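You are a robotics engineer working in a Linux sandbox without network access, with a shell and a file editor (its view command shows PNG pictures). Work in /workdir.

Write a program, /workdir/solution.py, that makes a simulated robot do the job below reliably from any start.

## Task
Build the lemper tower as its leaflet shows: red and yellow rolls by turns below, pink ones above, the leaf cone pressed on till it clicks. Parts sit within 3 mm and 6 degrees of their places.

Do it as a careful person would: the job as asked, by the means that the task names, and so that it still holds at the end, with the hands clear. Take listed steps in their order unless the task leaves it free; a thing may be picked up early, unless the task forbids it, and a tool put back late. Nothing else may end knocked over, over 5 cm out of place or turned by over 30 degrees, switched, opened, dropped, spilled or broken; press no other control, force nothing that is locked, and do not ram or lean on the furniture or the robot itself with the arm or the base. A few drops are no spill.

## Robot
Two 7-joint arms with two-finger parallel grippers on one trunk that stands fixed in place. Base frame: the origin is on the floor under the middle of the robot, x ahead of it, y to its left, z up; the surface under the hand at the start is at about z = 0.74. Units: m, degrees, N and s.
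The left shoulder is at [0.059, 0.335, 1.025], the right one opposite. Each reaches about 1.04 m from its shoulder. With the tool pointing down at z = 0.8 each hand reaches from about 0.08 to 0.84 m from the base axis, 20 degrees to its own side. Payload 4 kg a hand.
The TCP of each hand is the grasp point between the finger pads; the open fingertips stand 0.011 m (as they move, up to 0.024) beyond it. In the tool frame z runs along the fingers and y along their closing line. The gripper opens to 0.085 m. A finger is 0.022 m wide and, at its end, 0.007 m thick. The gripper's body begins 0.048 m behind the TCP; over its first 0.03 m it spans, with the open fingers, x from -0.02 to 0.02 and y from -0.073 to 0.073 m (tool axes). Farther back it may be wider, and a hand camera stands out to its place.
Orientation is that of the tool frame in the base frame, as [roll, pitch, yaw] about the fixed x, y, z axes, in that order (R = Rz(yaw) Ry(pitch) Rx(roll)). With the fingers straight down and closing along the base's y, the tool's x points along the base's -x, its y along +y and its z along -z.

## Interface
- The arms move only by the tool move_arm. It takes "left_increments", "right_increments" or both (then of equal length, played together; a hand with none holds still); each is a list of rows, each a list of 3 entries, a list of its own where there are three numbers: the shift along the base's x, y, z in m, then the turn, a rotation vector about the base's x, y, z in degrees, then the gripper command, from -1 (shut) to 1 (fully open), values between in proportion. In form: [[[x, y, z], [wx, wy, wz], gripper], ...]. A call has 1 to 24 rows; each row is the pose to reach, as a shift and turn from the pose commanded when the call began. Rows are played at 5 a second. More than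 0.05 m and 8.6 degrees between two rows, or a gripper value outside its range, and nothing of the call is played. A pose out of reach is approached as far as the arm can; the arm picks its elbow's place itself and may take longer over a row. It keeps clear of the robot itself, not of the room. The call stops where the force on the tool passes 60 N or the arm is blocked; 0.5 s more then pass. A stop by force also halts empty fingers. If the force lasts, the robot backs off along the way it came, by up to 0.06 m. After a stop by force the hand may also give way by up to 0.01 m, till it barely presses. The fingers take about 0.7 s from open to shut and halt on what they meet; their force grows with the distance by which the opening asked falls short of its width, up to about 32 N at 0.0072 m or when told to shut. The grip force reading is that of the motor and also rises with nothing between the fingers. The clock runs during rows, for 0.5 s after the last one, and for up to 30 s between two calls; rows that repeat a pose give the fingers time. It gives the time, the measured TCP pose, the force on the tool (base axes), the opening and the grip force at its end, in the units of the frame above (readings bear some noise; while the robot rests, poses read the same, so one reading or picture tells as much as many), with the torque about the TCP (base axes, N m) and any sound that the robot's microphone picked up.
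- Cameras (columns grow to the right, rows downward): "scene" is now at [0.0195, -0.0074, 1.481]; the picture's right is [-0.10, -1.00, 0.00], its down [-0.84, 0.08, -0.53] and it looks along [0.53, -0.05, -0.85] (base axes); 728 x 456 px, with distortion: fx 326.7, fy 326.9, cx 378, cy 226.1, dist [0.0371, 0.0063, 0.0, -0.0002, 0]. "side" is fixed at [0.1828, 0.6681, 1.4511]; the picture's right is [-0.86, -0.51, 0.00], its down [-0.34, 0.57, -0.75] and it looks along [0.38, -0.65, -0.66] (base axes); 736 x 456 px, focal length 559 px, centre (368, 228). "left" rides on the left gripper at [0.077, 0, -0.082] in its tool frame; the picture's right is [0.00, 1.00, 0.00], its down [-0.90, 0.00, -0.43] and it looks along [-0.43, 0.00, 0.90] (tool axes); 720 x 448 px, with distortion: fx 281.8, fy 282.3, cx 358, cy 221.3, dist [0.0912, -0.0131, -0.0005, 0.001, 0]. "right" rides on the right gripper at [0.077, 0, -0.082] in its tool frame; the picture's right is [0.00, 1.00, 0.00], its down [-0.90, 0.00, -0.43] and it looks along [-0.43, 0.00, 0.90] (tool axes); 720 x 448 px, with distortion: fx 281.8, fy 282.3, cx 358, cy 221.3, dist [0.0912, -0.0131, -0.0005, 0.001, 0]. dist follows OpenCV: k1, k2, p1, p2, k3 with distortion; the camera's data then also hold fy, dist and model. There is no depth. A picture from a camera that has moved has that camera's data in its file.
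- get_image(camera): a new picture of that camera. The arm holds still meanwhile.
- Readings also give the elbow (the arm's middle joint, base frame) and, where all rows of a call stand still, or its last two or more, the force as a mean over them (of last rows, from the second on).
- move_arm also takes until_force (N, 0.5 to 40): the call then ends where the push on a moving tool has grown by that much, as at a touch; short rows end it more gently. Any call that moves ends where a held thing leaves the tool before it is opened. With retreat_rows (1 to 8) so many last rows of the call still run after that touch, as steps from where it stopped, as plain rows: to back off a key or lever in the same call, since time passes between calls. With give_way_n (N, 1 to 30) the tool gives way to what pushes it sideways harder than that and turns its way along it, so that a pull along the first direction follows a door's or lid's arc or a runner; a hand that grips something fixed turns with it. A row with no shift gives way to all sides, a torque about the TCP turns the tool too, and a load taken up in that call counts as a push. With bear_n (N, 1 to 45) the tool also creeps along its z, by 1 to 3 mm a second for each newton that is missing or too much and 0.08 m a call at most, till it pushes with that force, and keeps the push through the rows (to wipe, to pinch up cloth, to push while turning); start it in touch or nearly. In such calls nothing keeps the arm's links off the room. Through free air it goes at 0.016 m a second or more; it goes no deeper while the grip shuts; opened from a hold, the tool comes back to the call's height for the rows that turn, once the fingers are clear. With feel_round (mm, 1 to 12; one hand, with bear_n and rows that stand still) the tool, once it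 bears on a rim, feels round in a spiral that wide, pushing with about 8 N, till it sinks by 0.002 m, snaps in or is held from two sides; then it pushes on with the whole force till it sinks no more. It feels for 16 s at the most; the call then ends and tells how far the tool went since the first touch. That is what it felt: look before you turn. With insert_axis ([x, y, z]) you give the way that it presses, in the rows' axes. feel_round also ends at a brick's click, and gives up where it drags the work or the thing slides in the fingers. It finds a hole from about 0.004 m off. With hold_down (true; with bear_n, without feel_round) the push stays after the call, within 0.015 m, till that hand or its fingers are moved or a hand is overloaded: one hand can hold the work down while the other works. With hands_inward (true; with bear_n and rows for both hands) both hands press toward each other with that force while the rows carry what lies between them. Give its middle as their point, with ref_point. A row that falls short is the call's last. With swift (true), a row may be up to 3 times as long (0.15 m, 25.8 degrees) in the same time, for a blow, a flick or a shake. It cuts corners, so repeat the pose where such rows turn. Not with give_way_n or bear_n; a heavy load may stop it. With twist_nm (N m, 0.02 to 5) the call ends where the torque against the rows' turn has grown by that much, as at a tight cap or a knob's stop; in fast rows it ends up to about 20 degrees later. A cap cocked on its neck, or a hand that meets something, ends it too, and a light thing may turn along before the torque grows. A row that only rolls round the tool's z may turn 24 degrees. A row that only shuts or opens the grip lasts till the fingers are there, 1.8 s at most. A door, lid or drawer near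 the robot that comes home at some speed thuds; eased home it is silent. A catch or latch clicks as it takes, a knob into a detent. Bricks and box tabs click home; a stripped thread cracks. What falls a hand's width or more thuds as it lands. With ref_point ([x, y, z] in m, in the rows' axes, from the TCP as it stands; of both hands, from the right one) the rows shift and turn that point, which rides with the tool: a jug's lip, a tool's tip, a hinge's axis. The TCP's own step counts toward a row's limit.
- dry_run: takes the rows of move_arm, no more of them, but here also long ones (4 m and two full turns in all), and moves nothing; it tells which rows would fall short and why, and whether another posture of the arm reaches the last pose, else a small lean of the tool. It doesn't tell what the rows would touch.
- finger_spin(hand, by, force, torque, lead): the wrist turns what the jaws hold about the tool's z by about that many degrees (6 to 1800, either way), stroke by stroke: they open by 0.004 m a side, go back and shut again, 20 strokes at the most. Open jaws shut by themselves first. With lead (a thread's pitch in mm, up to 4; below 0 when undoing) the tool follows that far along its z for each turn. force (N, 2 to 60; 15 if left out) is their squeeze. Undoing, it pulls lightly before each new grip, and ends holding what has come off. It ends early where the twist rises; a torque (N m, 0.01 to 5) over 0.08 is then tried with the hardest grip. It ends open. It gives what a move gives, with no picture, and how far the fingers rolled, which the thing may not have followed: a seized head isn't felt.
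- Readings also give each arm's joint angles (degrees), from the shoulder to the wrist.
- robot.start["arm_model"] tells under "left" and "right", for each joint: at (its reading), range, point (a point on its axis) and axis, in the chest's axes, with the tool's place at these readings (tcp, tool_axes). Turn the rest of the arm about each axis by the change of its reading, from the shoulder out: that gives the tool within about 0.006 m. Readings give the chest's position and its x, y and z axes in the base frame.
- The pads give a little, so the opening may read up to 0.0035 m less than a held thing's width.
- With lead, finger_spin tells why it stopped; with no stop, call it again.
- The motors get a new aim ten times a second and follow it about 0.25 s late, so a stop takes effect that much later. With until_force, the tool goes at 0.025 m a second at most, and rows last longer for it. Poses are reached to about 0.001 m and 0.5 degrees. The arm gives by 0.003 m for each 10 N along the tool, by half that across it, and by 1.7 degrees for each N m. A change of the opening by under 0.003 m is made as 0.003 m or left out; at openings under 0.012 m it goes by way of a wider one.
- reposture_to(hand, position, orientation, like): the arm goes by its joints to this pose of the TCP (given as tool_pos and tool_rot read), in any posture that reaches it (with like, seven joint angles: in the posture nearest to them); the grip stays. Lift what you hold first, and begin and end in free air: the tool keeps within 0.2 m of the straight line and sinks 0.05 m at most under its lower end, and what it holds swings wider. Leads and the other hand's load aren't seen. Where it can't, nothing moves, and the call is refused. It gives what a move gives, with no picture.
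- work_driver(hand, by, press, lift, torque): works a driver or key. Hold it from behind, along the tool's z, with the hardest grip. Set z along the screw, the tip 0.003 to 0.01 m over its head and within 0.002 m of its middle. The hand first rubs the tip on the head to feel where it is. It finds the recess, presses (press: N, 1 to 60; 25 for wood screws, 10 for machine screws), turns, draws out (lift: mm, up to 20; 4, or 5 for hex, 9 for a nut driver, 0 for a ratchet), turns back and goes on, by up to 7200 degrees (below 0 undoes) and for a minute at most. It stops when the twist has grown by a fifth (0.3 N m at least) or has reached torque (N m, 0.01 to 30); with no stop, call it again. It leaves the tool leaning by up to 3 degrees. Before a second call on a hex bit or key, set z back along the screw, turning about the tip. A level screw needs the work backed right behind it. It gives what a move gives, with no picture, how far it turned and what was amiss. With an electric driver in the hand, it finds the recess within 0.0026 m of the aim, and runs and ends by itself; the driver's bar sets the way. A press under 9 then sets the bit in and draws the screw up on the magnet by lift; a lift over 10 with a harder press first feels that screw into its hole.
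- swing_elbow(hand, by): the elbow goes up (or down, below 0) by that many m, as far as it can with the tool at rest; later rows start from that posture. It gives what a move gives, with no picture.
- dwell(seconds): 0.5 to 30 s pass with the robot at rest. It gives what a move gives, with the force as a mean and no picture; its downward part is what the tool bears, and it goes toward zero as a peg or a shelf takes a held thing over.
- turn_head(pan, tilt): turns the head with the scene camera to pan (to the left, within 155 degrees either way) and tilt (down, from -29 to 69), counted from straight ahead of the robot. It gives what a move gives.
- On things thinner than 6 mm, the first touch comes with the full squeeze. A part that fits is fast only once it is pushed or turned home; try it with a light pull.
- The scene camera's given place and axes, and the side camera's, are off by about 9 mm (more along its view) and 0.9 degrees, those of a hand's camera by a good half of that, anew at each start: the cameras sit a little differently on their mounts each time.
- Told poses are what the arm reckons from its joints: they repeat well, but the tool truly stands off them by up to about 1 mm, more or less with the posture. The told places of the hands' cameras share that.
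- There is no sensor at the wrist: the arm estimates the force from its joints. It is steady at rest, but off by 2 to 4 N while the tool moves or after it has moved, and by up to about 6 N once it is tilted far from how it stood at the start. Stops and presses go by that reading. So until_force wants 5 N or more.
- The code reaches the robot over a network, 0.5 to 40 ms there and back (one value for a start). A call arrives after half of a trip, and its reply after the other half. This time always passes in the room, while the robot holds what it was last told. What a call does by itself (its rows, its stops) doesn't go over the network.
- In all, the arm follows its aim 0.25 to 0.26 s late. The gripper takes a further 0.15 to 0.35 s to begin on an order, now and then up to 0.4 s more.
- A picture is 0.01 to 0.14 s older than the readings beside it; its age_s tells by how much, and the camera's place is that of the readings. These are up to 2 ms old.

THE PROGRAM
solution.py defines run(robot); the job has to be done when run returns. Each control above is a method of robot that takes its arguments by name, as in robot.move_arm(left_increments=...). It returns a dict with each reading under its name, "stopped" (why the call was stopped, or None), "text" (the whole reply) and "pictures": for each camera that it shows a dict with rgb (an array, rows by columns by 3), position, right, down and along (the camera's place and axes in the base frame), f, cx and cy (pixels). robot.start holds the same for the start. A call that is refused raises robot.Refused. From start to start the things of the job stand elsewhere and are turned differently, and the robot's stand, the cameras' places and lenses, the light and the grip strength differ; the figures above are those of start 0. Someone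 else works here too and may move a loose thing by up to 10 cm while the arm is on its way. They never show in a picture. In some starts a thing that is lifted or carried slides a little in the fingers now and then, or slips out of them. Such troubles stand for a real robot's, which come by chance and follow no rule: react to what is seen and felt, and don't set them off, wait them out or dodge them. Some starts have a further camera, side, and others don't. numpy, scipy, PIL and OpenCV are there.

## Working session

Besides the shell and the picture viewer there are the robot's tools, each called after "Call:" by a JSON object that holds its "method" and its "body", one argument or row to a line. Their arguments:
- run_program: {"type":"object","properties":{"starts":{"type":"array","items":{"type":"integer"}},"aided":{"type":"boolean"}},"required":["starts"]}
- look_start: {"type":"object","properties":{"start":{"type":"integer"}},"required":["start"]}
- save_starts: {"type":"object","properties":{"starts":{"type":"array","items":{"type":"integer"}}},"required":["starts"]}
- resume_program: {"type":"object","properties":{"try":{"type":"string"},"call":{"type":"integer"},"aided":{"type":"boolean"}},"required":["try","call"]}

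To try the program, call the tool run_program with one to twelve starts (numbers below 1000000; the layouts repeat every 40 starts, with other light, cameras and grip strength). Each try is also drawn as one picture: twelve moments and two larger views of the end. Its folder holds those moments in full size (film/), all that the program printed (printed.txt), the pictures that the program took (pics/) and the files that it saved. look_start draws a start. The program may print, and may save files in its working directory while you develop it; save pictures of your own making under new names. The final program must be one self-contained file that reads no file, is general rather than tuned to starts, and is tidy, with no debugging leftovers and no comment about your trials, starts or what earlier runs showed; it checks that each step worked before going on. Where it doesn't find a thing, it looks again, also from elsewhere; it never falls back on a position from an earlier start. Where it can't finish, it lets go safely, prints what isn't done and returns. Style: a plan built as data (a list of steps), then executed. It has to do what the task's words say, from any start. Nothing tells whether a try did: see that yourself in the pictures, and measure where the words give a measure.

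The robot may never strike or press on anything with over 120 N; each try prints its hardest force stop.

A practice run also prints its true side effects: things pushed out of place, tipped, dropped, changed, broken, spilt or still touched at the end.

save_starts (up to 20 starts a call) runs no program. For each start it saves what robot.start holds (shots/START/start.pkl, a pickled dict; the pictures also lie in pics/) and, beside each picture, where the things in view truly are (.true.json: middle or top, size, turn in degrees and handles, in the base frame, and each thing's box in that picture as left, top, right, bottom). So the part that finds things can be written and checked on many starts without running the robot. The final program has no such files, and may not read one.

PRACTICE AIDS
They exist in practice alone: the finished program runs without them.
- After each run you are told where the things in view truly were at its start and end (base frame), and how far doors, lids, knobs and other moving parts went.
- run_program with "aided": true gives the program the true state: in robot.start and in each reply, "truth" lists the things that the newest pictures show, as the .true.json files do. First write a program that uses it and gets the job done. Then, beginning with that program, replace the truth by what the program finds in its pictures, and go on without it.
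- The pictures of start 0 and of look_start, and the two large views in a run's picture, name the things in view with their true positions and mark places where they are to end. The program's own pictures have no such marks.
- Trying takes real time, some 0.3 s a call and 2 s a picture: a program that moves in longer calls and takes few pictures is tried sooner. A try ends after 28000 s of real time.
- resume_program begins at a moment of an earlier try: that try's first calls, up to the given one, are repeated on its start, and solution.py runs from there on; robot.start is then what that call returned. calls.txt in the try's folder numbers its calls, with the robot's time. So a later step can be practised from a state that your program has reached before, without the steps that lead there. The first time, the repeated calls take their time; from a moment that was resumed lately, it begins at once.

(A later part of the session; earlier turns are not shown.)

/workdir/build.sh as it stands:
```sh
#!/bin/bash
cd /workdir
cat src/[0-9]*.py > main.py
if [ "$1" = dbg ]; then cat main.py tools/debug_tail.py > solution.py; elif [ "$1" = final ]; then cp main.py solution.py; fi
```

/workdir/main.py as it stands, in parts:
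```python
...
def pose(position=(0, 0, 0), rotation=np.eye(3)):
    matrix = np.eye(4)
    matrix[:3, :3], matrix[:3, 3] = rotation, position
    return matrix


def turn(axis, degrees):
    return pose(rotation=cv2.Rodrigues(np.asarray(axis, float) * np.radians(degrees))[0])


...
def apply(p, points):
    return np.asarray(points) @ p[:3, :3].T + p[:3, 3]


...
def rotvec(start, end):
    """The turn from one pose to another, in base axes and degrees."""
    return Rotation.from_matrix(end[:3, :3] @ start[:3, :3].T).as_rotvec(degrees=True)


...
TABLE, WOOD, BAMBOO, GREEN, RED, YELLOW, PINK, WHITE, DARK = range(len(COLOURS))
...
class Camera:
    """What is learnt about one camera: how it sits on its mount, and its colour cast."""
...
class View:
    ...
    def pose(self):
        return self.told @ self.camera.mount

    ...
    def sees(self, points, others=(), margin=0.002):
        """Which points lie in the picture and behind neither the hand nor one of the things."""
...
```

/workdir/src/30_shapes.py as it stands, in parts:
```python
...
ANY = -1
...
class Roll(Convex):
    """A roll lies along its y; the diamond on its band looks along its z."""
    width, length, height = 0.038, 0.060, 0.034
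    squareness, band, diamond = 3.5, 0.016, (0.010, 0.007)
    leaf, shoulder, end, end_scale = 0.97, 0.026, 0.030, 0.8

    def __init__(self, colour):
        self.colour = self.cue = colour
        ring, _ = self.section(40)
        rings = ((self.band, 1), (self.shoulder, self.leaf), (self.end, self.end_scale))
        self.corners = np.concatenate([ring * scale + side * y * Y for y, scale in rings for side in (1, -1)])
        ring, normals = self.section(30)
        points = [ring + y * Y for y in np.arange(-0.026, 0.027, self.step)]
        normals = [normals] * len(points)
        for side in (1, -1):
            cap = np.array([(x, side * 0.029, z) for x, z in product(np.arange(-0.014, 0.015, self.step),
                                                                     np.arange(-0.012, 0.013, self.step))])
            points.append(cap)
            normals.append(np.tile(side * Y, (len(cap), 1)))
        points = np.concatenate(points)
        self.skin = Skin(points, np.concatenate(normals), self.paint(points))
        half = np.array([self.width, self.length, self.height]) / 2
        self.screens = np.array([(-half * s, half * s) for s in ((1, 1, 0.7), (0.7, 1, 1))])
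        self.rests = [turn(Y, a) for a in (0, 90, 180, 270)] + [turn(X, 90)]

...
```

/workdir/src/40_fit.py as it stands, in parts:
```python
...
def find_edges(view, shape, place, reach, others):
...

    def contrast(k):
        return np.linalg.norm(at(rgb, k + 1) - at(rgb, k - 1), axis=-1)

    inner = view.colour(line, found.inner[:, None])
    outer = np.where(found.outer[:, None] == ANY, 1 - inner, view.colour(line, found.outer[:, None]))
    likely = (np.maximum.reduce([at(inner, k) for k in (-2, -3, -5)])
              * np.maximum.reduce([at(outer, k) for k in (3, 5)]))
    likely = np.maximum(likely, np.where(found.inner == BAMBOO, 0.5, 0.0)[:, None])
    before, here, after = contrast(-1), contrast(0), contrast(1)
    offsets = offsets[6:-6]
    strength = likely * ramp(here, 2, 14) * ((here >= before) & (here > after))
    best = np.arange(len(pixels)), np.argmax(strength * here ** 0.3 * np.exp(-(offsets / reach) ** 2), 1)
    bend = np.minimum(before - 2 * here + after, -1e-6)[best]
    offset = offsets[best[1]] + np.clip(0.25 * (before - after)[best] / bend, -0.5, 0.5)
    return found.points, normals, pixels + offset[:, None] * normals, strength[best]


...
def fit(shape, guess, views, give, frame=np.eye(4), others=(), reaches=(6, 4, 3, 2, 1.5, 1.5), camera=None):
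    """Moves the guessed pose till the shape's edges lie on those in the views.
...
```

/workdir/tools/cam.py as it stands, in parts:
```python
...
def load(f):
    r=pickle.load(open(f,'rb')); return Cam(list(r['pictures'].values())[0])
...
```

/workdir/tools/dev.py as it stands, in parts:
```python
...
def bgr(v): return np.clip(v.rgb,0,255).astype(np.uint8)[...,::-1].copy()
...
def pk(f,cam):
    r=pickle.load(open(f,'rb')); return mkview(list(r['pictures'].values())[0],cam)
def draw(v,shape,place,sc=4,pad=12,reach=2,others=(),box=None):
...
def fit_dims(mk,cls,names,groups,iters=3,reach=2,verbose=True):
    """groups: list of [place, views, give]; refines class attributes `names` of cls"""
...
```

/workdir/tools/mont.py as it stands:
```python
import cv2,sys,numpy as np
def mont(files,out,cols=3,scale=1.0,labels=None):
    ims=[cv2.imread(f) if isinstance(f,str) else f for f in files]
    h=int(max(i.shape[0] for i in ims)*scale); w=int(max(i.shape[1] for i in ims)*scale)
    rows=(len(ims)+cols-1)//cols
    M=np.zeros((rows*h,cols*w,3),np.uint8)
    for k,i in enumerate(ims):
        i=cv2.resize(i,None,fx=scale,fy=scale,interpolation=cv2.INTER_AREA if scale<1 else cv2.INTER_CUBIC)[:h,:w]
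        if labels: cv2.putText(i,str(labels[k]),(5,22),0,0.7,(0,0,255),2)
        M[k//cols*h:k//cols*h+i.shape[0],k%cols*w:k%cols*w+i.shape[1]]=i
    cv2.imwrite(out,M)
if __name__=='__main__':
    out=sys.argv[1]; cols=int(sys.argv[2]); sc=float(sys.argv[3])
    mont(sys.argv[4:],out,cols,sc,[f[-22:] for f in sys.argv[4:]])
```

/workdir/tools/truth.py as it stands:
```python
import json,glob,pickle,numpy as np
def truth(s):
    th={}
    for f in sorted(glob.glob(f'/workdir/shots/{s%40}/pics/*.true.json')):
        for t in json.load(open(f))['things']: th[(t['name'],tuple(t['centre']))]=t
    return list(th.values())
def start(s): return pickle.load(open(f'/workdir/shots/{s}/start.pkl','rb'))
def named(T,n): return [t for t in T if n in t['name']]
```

Call:
{"method": "run_program", "body": {
  "starts": [0],
  "aided": true
}}

```text
start 0: the program ran to its end; ended at 76 s after 46 calls; force stops 0; side effects: lt roll4 broken; picture: runs/005_start0/film.png
truly, at the start (base frame, m): tower base middle [0.472, -0.09, 0.816], turned -92.0 degrees; bamboo spacer middle [0.39, -0.504, 0.778], turned 103.0 degrees; upper tier middle [0.517, -0.326, 0.773], turned 83.0 degrees; red party roll middle [0.395, 0.097, 0.766], turned -89.0 degrees; yellow party roll middle [0.316, 0.194, 0.759], turned -25.0 degrees; red party roll middle [0.502, 0.262, 0.766], turned 44.0 degrees; yellow party roll middle [0.579, 0.323, 0.766], turned 170.0 degrees; red party roll middle [0.563, 0.177, 0.766], turned -96.0 degrees; yellow party roll middle [0.478, 0.095, 0.766], turned -90.0 degrees; pink party roll middle [0.369, 0.274, 0.766], turned 29.0 degrees; pink party roll middle [0.48, 0.179, 0.766], turned -96.0 degrees; pink party roll middle [0.56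, 0.092, 0.766], turned -90.0 degrees; leaf cone middle [0.559, -0.486, 0.762], turned -28.0 degrees; tower parts board middle [0.472, -0.09, 0.744], turned -92.0 degrees; tower leaflet middle [0.761, 0.063, 0.873], turned -97.0 degrees
truly, at the end (base frame, m): tower base middle [0.472, -0.09, 0.816], turned -92.0 degrees; bamboo spacer middle [0.39, -0.504, 0.778], turned 103.0 degrees; upper tier middle [0.517, -0.326, 0.773], turned 83.0 degrees; red party roll middle [0.395, 0.097, 0.766], turned -89.0 degrees; yellow party roll middle [0.316, 0.194, 0.759], turned -25.0 degrees; red party roll middle [0.502, 0.262, 0.766], turned 44.0 degrees; yellow party roll middle [0.579, 0.323, 0.766], turned 170.0 degrees; red party roll middle [0.564, 0.176, 0.766], turned -96.0 degrees; yellow party roll middle [0.476, 0.094, 0.766], turned -90.0 degrees; pink party roll middle [0.369, 0.274, 0.766], turned 29.0 degrees; pink party roll middle [0.48, 0.179, 0.766], turned -96.0 degrees; pink party roll middle [0.56, 0.092, 0.766], turned -90.0 degrees; leaf cone middle [0.559, -0.486, 0.762], turned -28.0 degrees; tower leaflet middle [0.761, 0.063, 0.873], turned -97.0 degrees; tower parts board middle [0.472, -0.09, 0.744], turned -92.0 degrees; pan support middle [0.589, 0.22, 0.451], turned -90.0 degrees
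ight_opening: 0.0851
right_grip_force: 0.2
right_joint angles: [-55.9, 8.0, -21.9, 88.5, 3.1, 84.0, -145.9]
right_elbow: [0.087, -0.38, 1.442]
left joints allow a turn about the tool's z of: [90.0, -360.0]
chest position: [-0.0001, -0.0001, 1.0249]
chest axes: [[1.0, 0.0, 0.0001], [0.0, 1.0, 0.0], [-0.0001, 0.0, 1.0]]
head pan, tilt: [-5.6, 57.9]
open t35.1 [0.3949 0.097  0.7717] F [ 0.2 -1.8  0.9] op 0.0564 gf 0.0 None
over t38.1 [0.4778 0.0956 0.8562] F [ 0.1 -2.3  0.6] op 0.0564 gf 0.1 None
down t39.6 [0.4771 0.0953 0.7756] F [-1.  -1.2  0.7] op 0.0564 gf 0.0 None
settled t40.5 [0.4788 0.0949 0.776 ] F [-1.2 -1.4 -0.1] op 0.0564 gf 0.1 None
grip 0.035 t42.4 [0.4787 0.0949 0.7762] F [-1.1 -1.3  0.5] op 0.0352 gf 1.7 None
lifted t43.7 [0.478  0.0945 0.826 ] F [ 0.  -0.9 -1.4] op 0.0352 gf 1.6 None
put t46.7 [0.4775 0.0946 0.7747] F [ 0.4 -1.9 -0.1] op 0.0352 gf 1.7 stopped in row 4 (left hand): the force on the tool changed by as much as was asked; the commanded pose now lies on the row's line, as far along as the tool got
open t48.4 [0.4775 0.0946 0.7747] F [ 0.4 -1.8  0.4] op 0.0560 gf 0.0 None
over t51.4 [0.56   0.0926 0.8553] F [-0.4 -0.8 -0.2] op 0.0560 gf 0.0 None
down t52.9 [0.5597 0.0915 0.776 ] F [-0.1 -2.8  0.5] op 0.0560 gf 0.2 None
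settled t53.8 [0.5597 0.0914 0.7762] F [-0.4 -3.3  0.3] op 0.0560 gf 0.1 None
grip 0.032 t55.7 [0.56   0.0916 0.7767] F [-0.4 -3.   1.3] op 0.0336 gf 3.5 None
lifted t57.0 [0.5606 0.0922 0.8256] F [ 0.3 -1.8 -2.4] op 0.0333 gf 3.3 None
put t59.9 [0.5598 0.0921 0.776 ] F [ 1.  -2.  -0.1] op 0.0333 gf 3.4 stopped in row 4 (left hand): the force on the tool changed by as much as was asked; the commanded pose now lies on the row's line, as far along as the tool got
open t61.8 [0.5598 0.0921 0.776 ] F [ 1.1 -2.   0.3] op 0.0560 gf 0.0 None
over t64.8 [0.5629 0.1768 0.8558] F [ 0.8 -2.7 -1. ] op 0.0560 gf 0.0 None
down t66.4 [0.5633 0.1774 0.776 ] F [-0.5 -2.7 -0.1] op 0.0560 gf 0.1 None
settled t67.3 [0.5632 0.1764 0.776 ] F [-0.1 -2.7 -0.1] op 0.0560 gf 0.1 None
grip 0.000 t69.0 [0.5634 0.177  0.7772] F [-0.5 -3.   2.5] op 0.0141 gf 31.3 None
lifted t70.3 [0.5621 0.1763 0.825 ] F [ 0.5 -2.4 -1.8] op 0.0141 gf 32.0 None
put t73.0 [0.563  0.1769 0.7773] F [ 1.1 -1.9  2.3] op 0.0141 gf 31.9 stopped in row 4 (left hand): the force on the tool changed by as much as was asked; the commanded pose now lies on the row's line, as far along as the tool got
open t75.0 [0.5629 0.1769 0.7773] F [ 1.  -1.8  2.1] op 0.0564 gf 0.0 None
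```

```bash
cd /workdir && head -60 runs/005_start0/printed.txt | cut -c1-260; ls runs/005_start0
```

```text
repost True [ -60.    8.  -27.   89.    3.   84. -147.] [ -55.9    8.1  -21.9   88.4    3.1   84.1 -146. ] t: 15.2
left_tool_pos: [0.5059, 0.1988, 1.0294]
left_tool_rot: [180.0, 0.0, 180.0]
left_force: [0.2, -0.9, -0.1]
left_torque: [0.17, 0.3, -0.1]
left_opening: 0.0851
left_grip_force: 0.0
left_joint angles: [-7.7, 26.9, -38.1, 80.6, 16.6, 78.1, 149.3]
left_elbow: [0.2439, 0.3619, 1.4021]
right_tool_po
R t15.2 [ 0.3505 -0.5496  1.1004] F [-0.5 -1.7 -0.8] op 0.0851 gf 0.2 None
skip P 0 19.14063383895219
skip P 1 inf
skip P 2 inf
skip P 3 inf
skip P 4 inf
skip P 5 inf
skip Y 0 26.26665806216432
skip Y 1 inf
skip Y 2 inf
skip Y 5 inf
views t21.6 [0.3229 0.1907 0.8209] F [ 1.5 -1.9  1.3] op 0.0851 gf 0.1 None
over t24.9 [0.3946 0.0968 0.8554] F [-0.6 -1.2 -0.8] op 0.0564 gf 0.0 None
down t26.4 [0.3954 0.0979 0.7764] F [-0.3 -3.   0.9] op 0.0564 gf 0.0 None
settled t27.3 [0.3951 0.0972 0.7763] F [-0.3 -2.3  0.6] op 0.0564 gf 0.1 None
grip 0.037 t29.0 [0.3951 0.0972 0.7763] F [-0.4 -2.3  0.6] op 0.0376 gf 0.8 None
lifted t30.3 [0.3949 0.0965 0.8261] F [ 0.3 -2.4 -0.3] op 0.0376 gf 0.5 None
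put t33.2 [0.3949 0.097  0.7717] F [-0.8 -1.6  2.6] op 0.0376 gf 0.6 None
t: 33.2
left_tool_pos: [0.3949, 0.097, 0.7717]
left_tool_rot: [179.9, -0.3, -178.8]
left_force: [-0.8, -1.6, 2.6]
left_torque: [0.33, 0.12, 0.04]
left_opening: 0.0376
left_grip_force: 0.6
left_joint angles: [16.0, 41.7, -27.1, 112.5, 32.7, 33.9, 113.7]
left_elbow: [0.3279, 0.259, 1.3411]
right_tool_pos: [0.3497, -0.5499, 1.1002]
right_tool_rot: [-179.9, 0.0, -179.8]
right_force: [-0.7, -0.6, -1.6]
right_torque: [0.16, 0.0, -0.13]
right_opening: 0.0851
right_grip_force: 0.2
right_joint angles: [-55.9, 8.0, -21.9, 88.5, 3.1, 84.0, -145.9]
right_elbow: [0.087, -0.38, 1.442]
left joints allow a turn about the tool's z of: [90.0, -360.0]
chest position: [-0.0001, -0.0001, 1.0249]
chest axes: [[1.0, 0.0, 0.0001], [0.0, 1.0, 0.0], [-0.0001, 0.0, 1.0]]
head pan, tilt: [-5.6, 57.9]
open t35.1 [0.3949 0.097  0.7717] F [ 0.2 -1.8  0.9] op 0.0564 gf 0.0 None
over t38.1 [0.4778 0.0956 0.8562] F [ 0.1 -2.3  0.6] op 0.0564 gf 0.1 None
down t39.6 [0.4771 0.0953 0.7756] F [-1.  -1.2  0.7] op 0.0564 gf 0.0 None
settled t40.5 [0.4788 0.0949 0.776 ] F [-1.2 -1.4 -0.1] op 0.0564 gf 0.1 None
grip 0.035 t42.4 [0.4787 0.0949 0.7762] F [-1.1 -1.3  0.5] op 0.0352 gf 1.7 None
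lifted t43.7 [0.478  0.0945 0.826 ] F [ 0.  -0.9 -1.4] op 0.0352 gf 1.6 None
put t46.7 [0.4775 0.0946 0.7747] F [ 0.4 -1.9 -0.1] op 0.0352 gf 1.7 stopped in row 4 (left hand): the force on the tool changed by as much as was asked; the commanded pose now lies on the row's line, as far along as the tool got
open t48.4 [0.4775 0.0946 0.7747] F [ 0.4 -1.8  0.4] op 0.0560 gf 0.0 None
over t51.4 [0.56   0.0926 0.8553] F [-0.4 -0.8 -0.2] op 0.0560 gf 0.0 None
down t52.9 [0.5597 0.0915 0.776 ] F [-0.1 -2.8  0.5] op 0.0560 gf 0.2 None
settled t53.8 [0.5597 0.0914 0.7762] F [-0.4 -3.3  0.3] op 0.0560 gf 0.1 None
Y3.pkl
Y4.pkl
calls.txt
film
film.png
held0.pkl
held1.pkl
held2.pkl
held3.pkl
over0.pkl
over1.pkl
over2.pkl
over3.pkl
pics
printed.txt
solution.py
```

```bash
cd /workdir
python3 - <<'EOF'
import sys; sys.path.insert(0,'tools')
from dev import *
cam=Camera()
fs=['Y3','Y4','over0','held0','held2','held3']
mont([bgr(pk(f'runs/005_start0/{f}.pkl',cam)) for f in fs],'view/a.png',2,1.0,fs)
EOF
```

```text
(no output)
```

View /workdir/view/a.png

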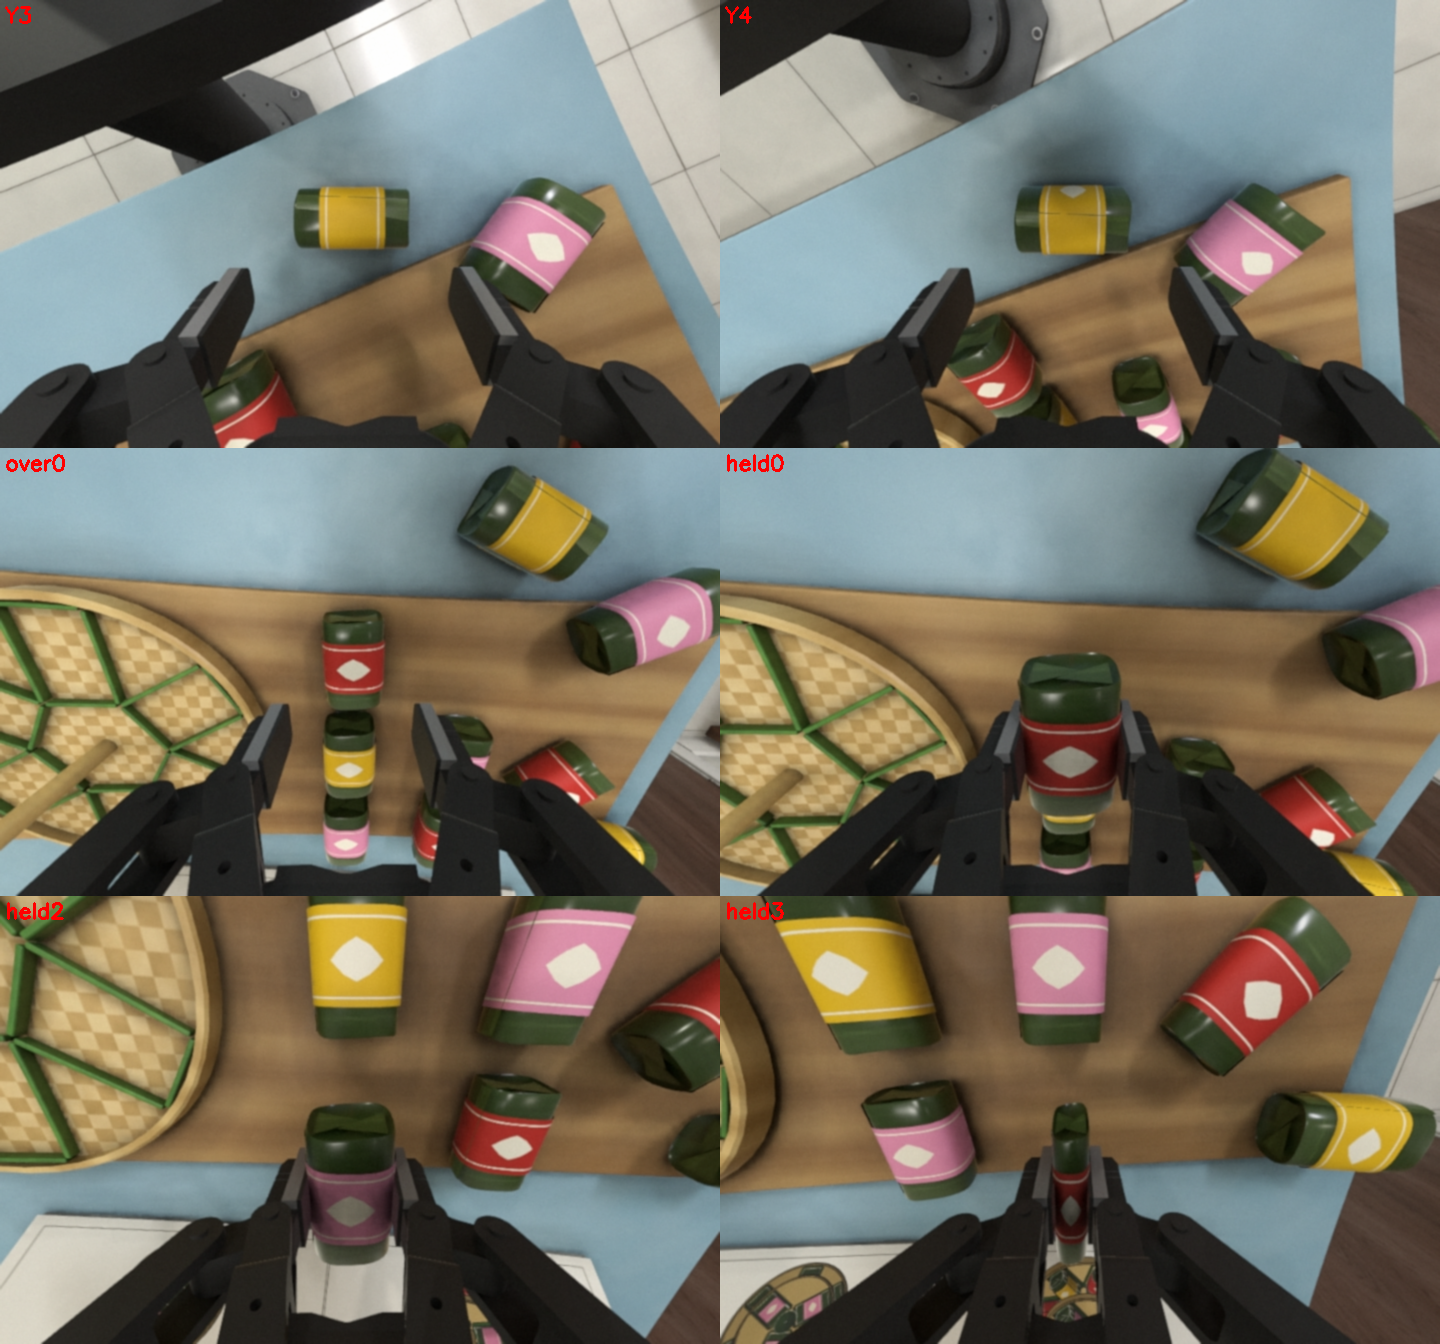

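```bash
cd /workdir && python3 - <<'EOF'
import sys; sys.path.insert(0,'tools')
from dev import *
cam=Camera()
ims=[]
for f,box in (('Y3',(285,170,420,265)),('Y4',(285,170,420,265)),('Y3',(455,170,615,320)),('held0',(465,0,680,150)),('held2',(510,160,720,310)),('held3',(520,170,720,310))):
    v=pk(f'runs/005_start0/{f}.pkl',cam); im=pickle.load(open(f'runs/005_start0/{f}.pkl','rb'))['pictures']['left']['rgb'][...,::-1]
    c=im[box[1]:box[3],box[0]:box[2]]; s=min(500/c.shape[1],400/c.shape[0])
    c=(255*(c/255.)**0.7).astype(np.uint8)
    ims.append(cv2.resize(c,None,fx=s,fy=s,interpolation=cv2.INTER_CUBIC))
mont(ims,'view/a.png',3,1.0)
EOF
```

```text
(no output)
```

View /workdir/view/a.png

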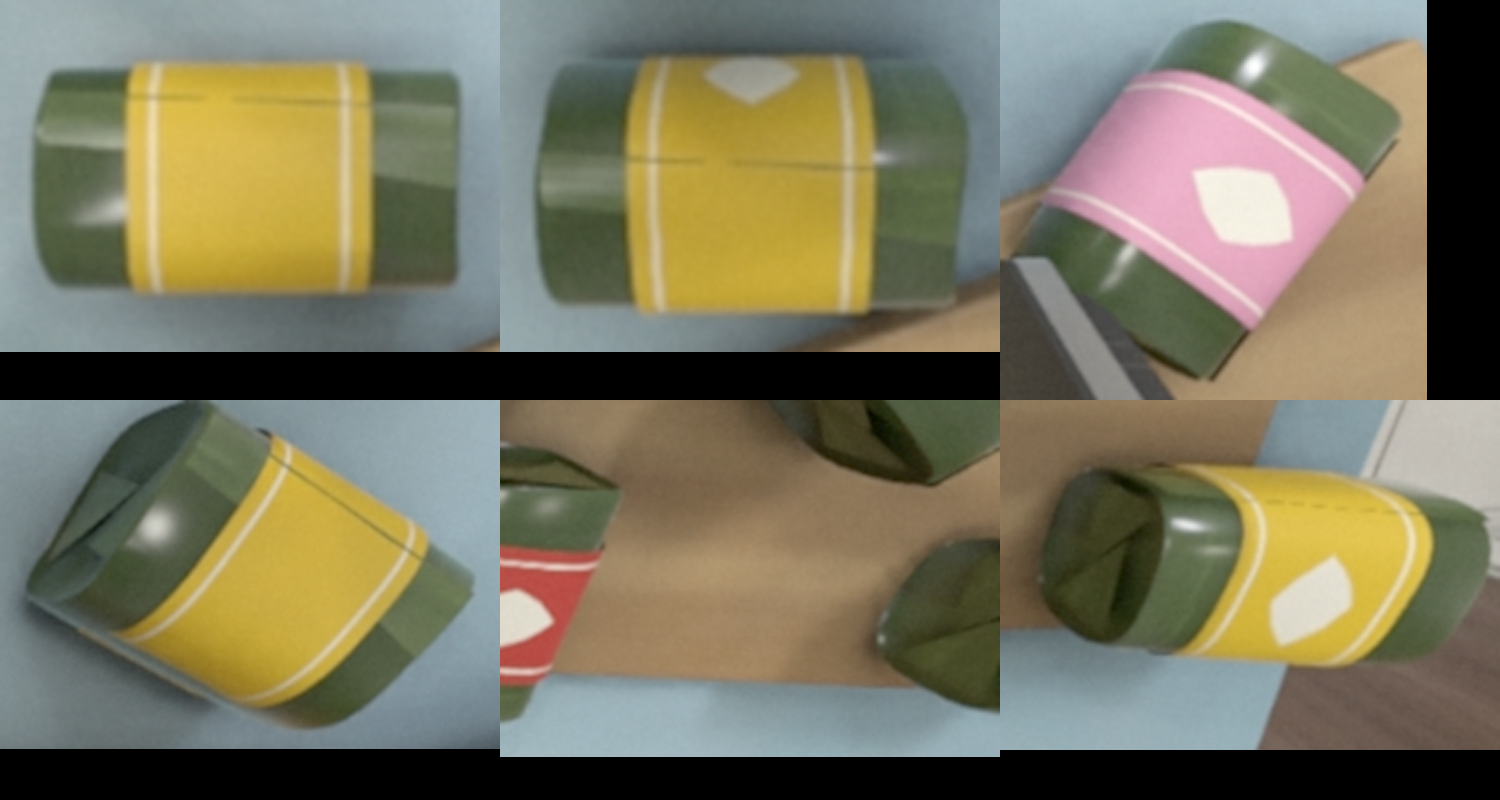

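```bash
cd /workdir && python3 - <<'EOF'
import re
s=open('src/40_fit.py').read()
s=s.replace("""    likely = np.maximum(likely, np.where(found.inner == BAMBOO, 0.5, 0.0)[:, None])
""","""    likely = np.maximum(likely, np.select([found.inner == BAMBOO, found.outer == ANY], [0.5, 0.2], 0.0)[:, None])
""")
open('src/40_fit.py','w').write(s)
s=open('src/30_shapes.py').read()
s=s.replace("""    width, length, height = 0.038, 0.060, 0.034
    squareness, band, diamond = 3.5, 0.016, (0.010, 0.007)
    leaf, shoulder, end, end_scale = 0.97, 0.026, 0.030, 0.8""","""    width, length, height = 0.0395, 0.060, 0.035
    squareness, band, diamond = 3.5, 0.0166, (0.0118, 0.0078)
    leaf, shoulder, end, end_scale = 0.96, 0.028, 0.030, 0.85""")
s=s.replace("rings = ((self.band, 1), (self.shoulder, self.leaf), (self.end, self.end_scale))","rings = ((self.band, 1), (self.shoulder, self.leaf), (self.end, self.end_scale))")
open('src/30_shapes.py','w').write(s)
EOF
./build.sh; cat > tools/dims3.py <<'EOF'
from dev import *
from types import SimpleNamespace as NS
cam=Camera(); cam.mount=pickle.load(open('/workdir/view/mount0.pkl','rb'))[0]
V=[pk(f'/workdir/runs/005_start0/{f}.pkl',cam) for f in ['Y3','Y4','over0','over1','over2','over3']]+[pk(f'/workdir/runs/004_start0/Lbase{i}.pkl',cam) for i in range(4)]
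C={'red':RED,'yellow':YELLOW,'pink':PINK}
things=[]
for t in named(truth(0),'roll'):
    P=pose(t['centre'])@turn(Z,t['yaw'])
    if t['tilt']: P=P@turn(Y,-90)
    things.append(NS(shape=Roll(C[t['name'].split()[0]]),pose=P))
G={c:[] for c in C.values()}
for th in things:
    oth=[o for o in things if o is not th]
    for v in V:
        if v.sees(apply(th.pose,th.shape.corners),oth).mean()<0.97 or np.linalg.norm(v.eye-th.pose[:3,3])>0.26: continue
        P,sh=fit(th.shape,th.pose,[v],[.003,.003,.0003,.2,.2,3],others=oth)
        print(th.pose[:3,3],(P[:3,3]-th.pose[:3,3])*1000,rotvec(th.pose,P).round(1),round(sh,2))
        if sh>0.5: G[th.shape.colour].append([P,[v],[1,1,0,0,0,1]])
print({c:len(g) for c,g in G.items()})
names=['width','height','squareness','band',('diamond',0),('diamond',1),'leaf','shoulder','end','end_scale']
ims=[]
for c,g in G.items():
    fit_dims(lambda:Roll(c),Roll,names,g,iters=2)
    ims+=[draw(x[1][0],Roll(c),x[0],box=300) for x in g[:5]]
mont(ims,'/workdir/view/a.png',5)
EOF
cd tools && time python3 dims3.py
```

```text
[0.395 0.097 0.766] [0.9927 1.8393 0.0274] [ 0.  -0.   1.6] 0.67
[0.316 0.194 0.759] [ 1.1164  1.1106 -0.0055] [-0.   0.  -0.7] 0.64
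[0.316 0.194 0.759] [0.7207 1.2626 0.0137] [ 0.  -0.  -1.3] 0.67
[0.316 0.194 0.759] [1.1971 2.2577 0.0242] [ 0.  -0.   0.7] 0.46
[0.502 0.262 0.766] [ 1.529  -1.341   0.0029] [0.  0.  0.6] 0.54
[0.502 0.262 0.766] [ 2.223   0.3705 -0.0249] [0.  0.  0.6] 0.61
[0.579 0.323 0.766] [ 1.5024 -1.6029 -0.0012] [ 0.  -0.   0.7] 0.62
[0.563 0.177 0.766] [1.6687 1.1445 0.0298] [-0.  -0.   1.4] 0.71
[0.478 0.095 0.766] [-0.3267  0.2705  0.021 ] [ 0.  -0.  -0.1] 0.69
[0.478 0.095 0.766] [0.9946 1.2368 0.0318] [ 0.  -0.  -0.1] 0.69
[0.56  0.092 0.766] [0.8433 0.4651 0.0279] [-0.  -0.  -0.3] 0.71
[0.56  0.092 0.766] [1.983  1.0283 0.0232] [ 0.  -0.   0.2] 0.69
{4: 4, 5: 5, 6: 2}
Roll {'width': 0.04008, 'height': 0.03493, 'squareness': 3.01984, 'band': 0.01701, ('diamond', 0): 0.01168, ('diamond', 1): 0.00836, 'leaf': 0.93221, 'shoulder': 0.02804, 'end': 0.02967, 'end_scale': 0.92052} med|r| 0.239
Roll {'width': 0.04028, 'height': 0.03491, 'squareness': 2.94848, 'band': 0.01693, ('diamond', 0): 0.01166, ('diamond', 1): 0.00842, 'leaf': 0.90203, 'shoulder': 0.02799, 'end': 0.02982, 'end_scale': 0.91817} med|r| 0.183
Roll {'width': 0.04043, 'height': 0.0352, 'squareness': 2.96075, 'band': 0.01704, ('diamond', 0): 0.01157, ('diamond', 1): 0.00833, 'leaf': 0.90203, 'shoulder': 0.02799, 'end': 0.02967, 'end_scale': 0.90889} med|r| 0.149
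real	0m6.463s
user	0m6.401s
sys	0m0.241s
```

View /workdir/view/a.png

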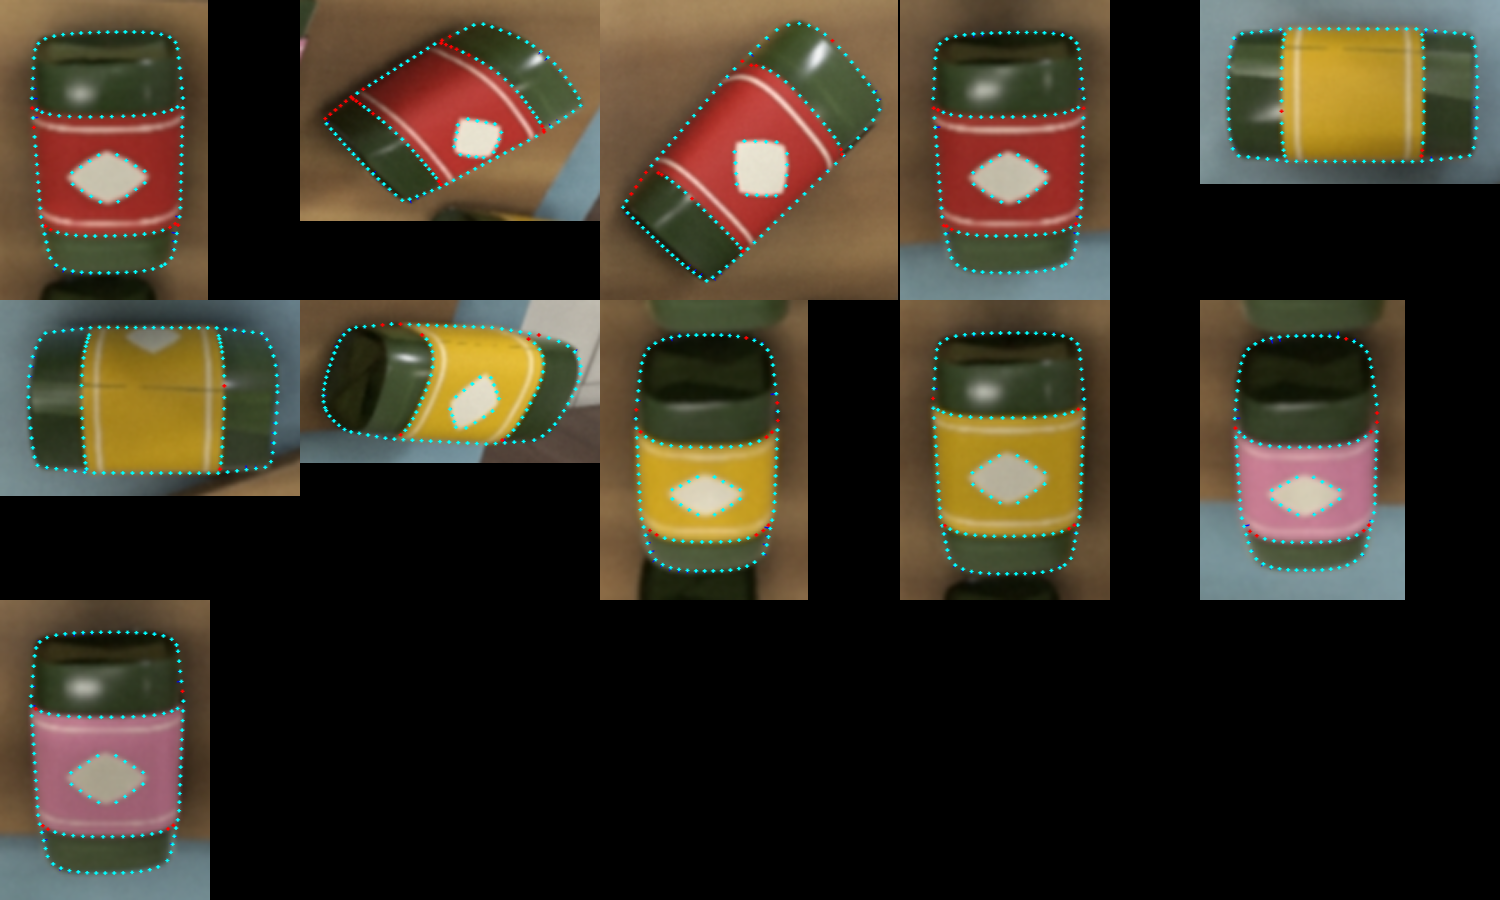

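```bash
cd /workdir && python3 - <<'EOF'
import sys; sys.path.insert(0,'tools')
from truth import *
from collections import defaultdict
d=defaultdict(list)
for s in range(40):
    for t in truth(s): d[t['name']].append((*t['centre'][:2],t['foot_top_z'][1],*t['size']))
for n,v in d.items():
    v=np.array(v); print(n,len(v),v.min(0).round(3)[:3],v.max(0).round(3))
EOF
python3 - <<'EOF'
import sys; sys.path.insert(0,'/workdir/tools')
from dev import *
mont([f'/workdir/shots/{s}/pics/000_scene.png' for s in (3,4,22,28,29,8)],'/workdir/view/a.png',2,1.0,(3,4,22,28,29,8))
EOF
```

```text
tower base 40 [ 0.408 -0.106  0.883] [0.63  0.118 0.883 0.235 0.235 0.134]
bamboo spacer 40 [ 0.284 -0.504  0.765] [ 0.727 -0.072  0.807  0.026  0.025  0.058]
upper tier 40 [ 0.303 -0.345  0.797] [ 0.685 -0.123  0.809  0.182  0.179  0.048]
red party roll 120 [0.28  0.066 0.774] [0.716 0.521 0.791 0.038 0.06  0.034]
yellow party roll 120 [0.282 0.085 0.774] [0.725 0.525 0.792 0.038 0.06  0.034]
pink party roll 120 [0.275 0.088 0.774] [0.716 0.548 0.79  0.038 0.06  0.034]
leaf cone 40 [ 0.434 -0.552  0.785] [ 0.719 -0.268  0.824  0.041  0.041  0.075]
tower parts board 40 [ 0.408 -0.106  0.749] [0.63  0.111 0.749 0.86  0.245 0.009]
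tower leaflet 18 [0.673 0.036 1.005] [0.868 0.268 1.005 0.42  0.193 0.265]
sieve disc 1 [ 0.645 -0.635  0.761] [ 0.645 -0.635  0.761  0.086  0.086  0.021]
```

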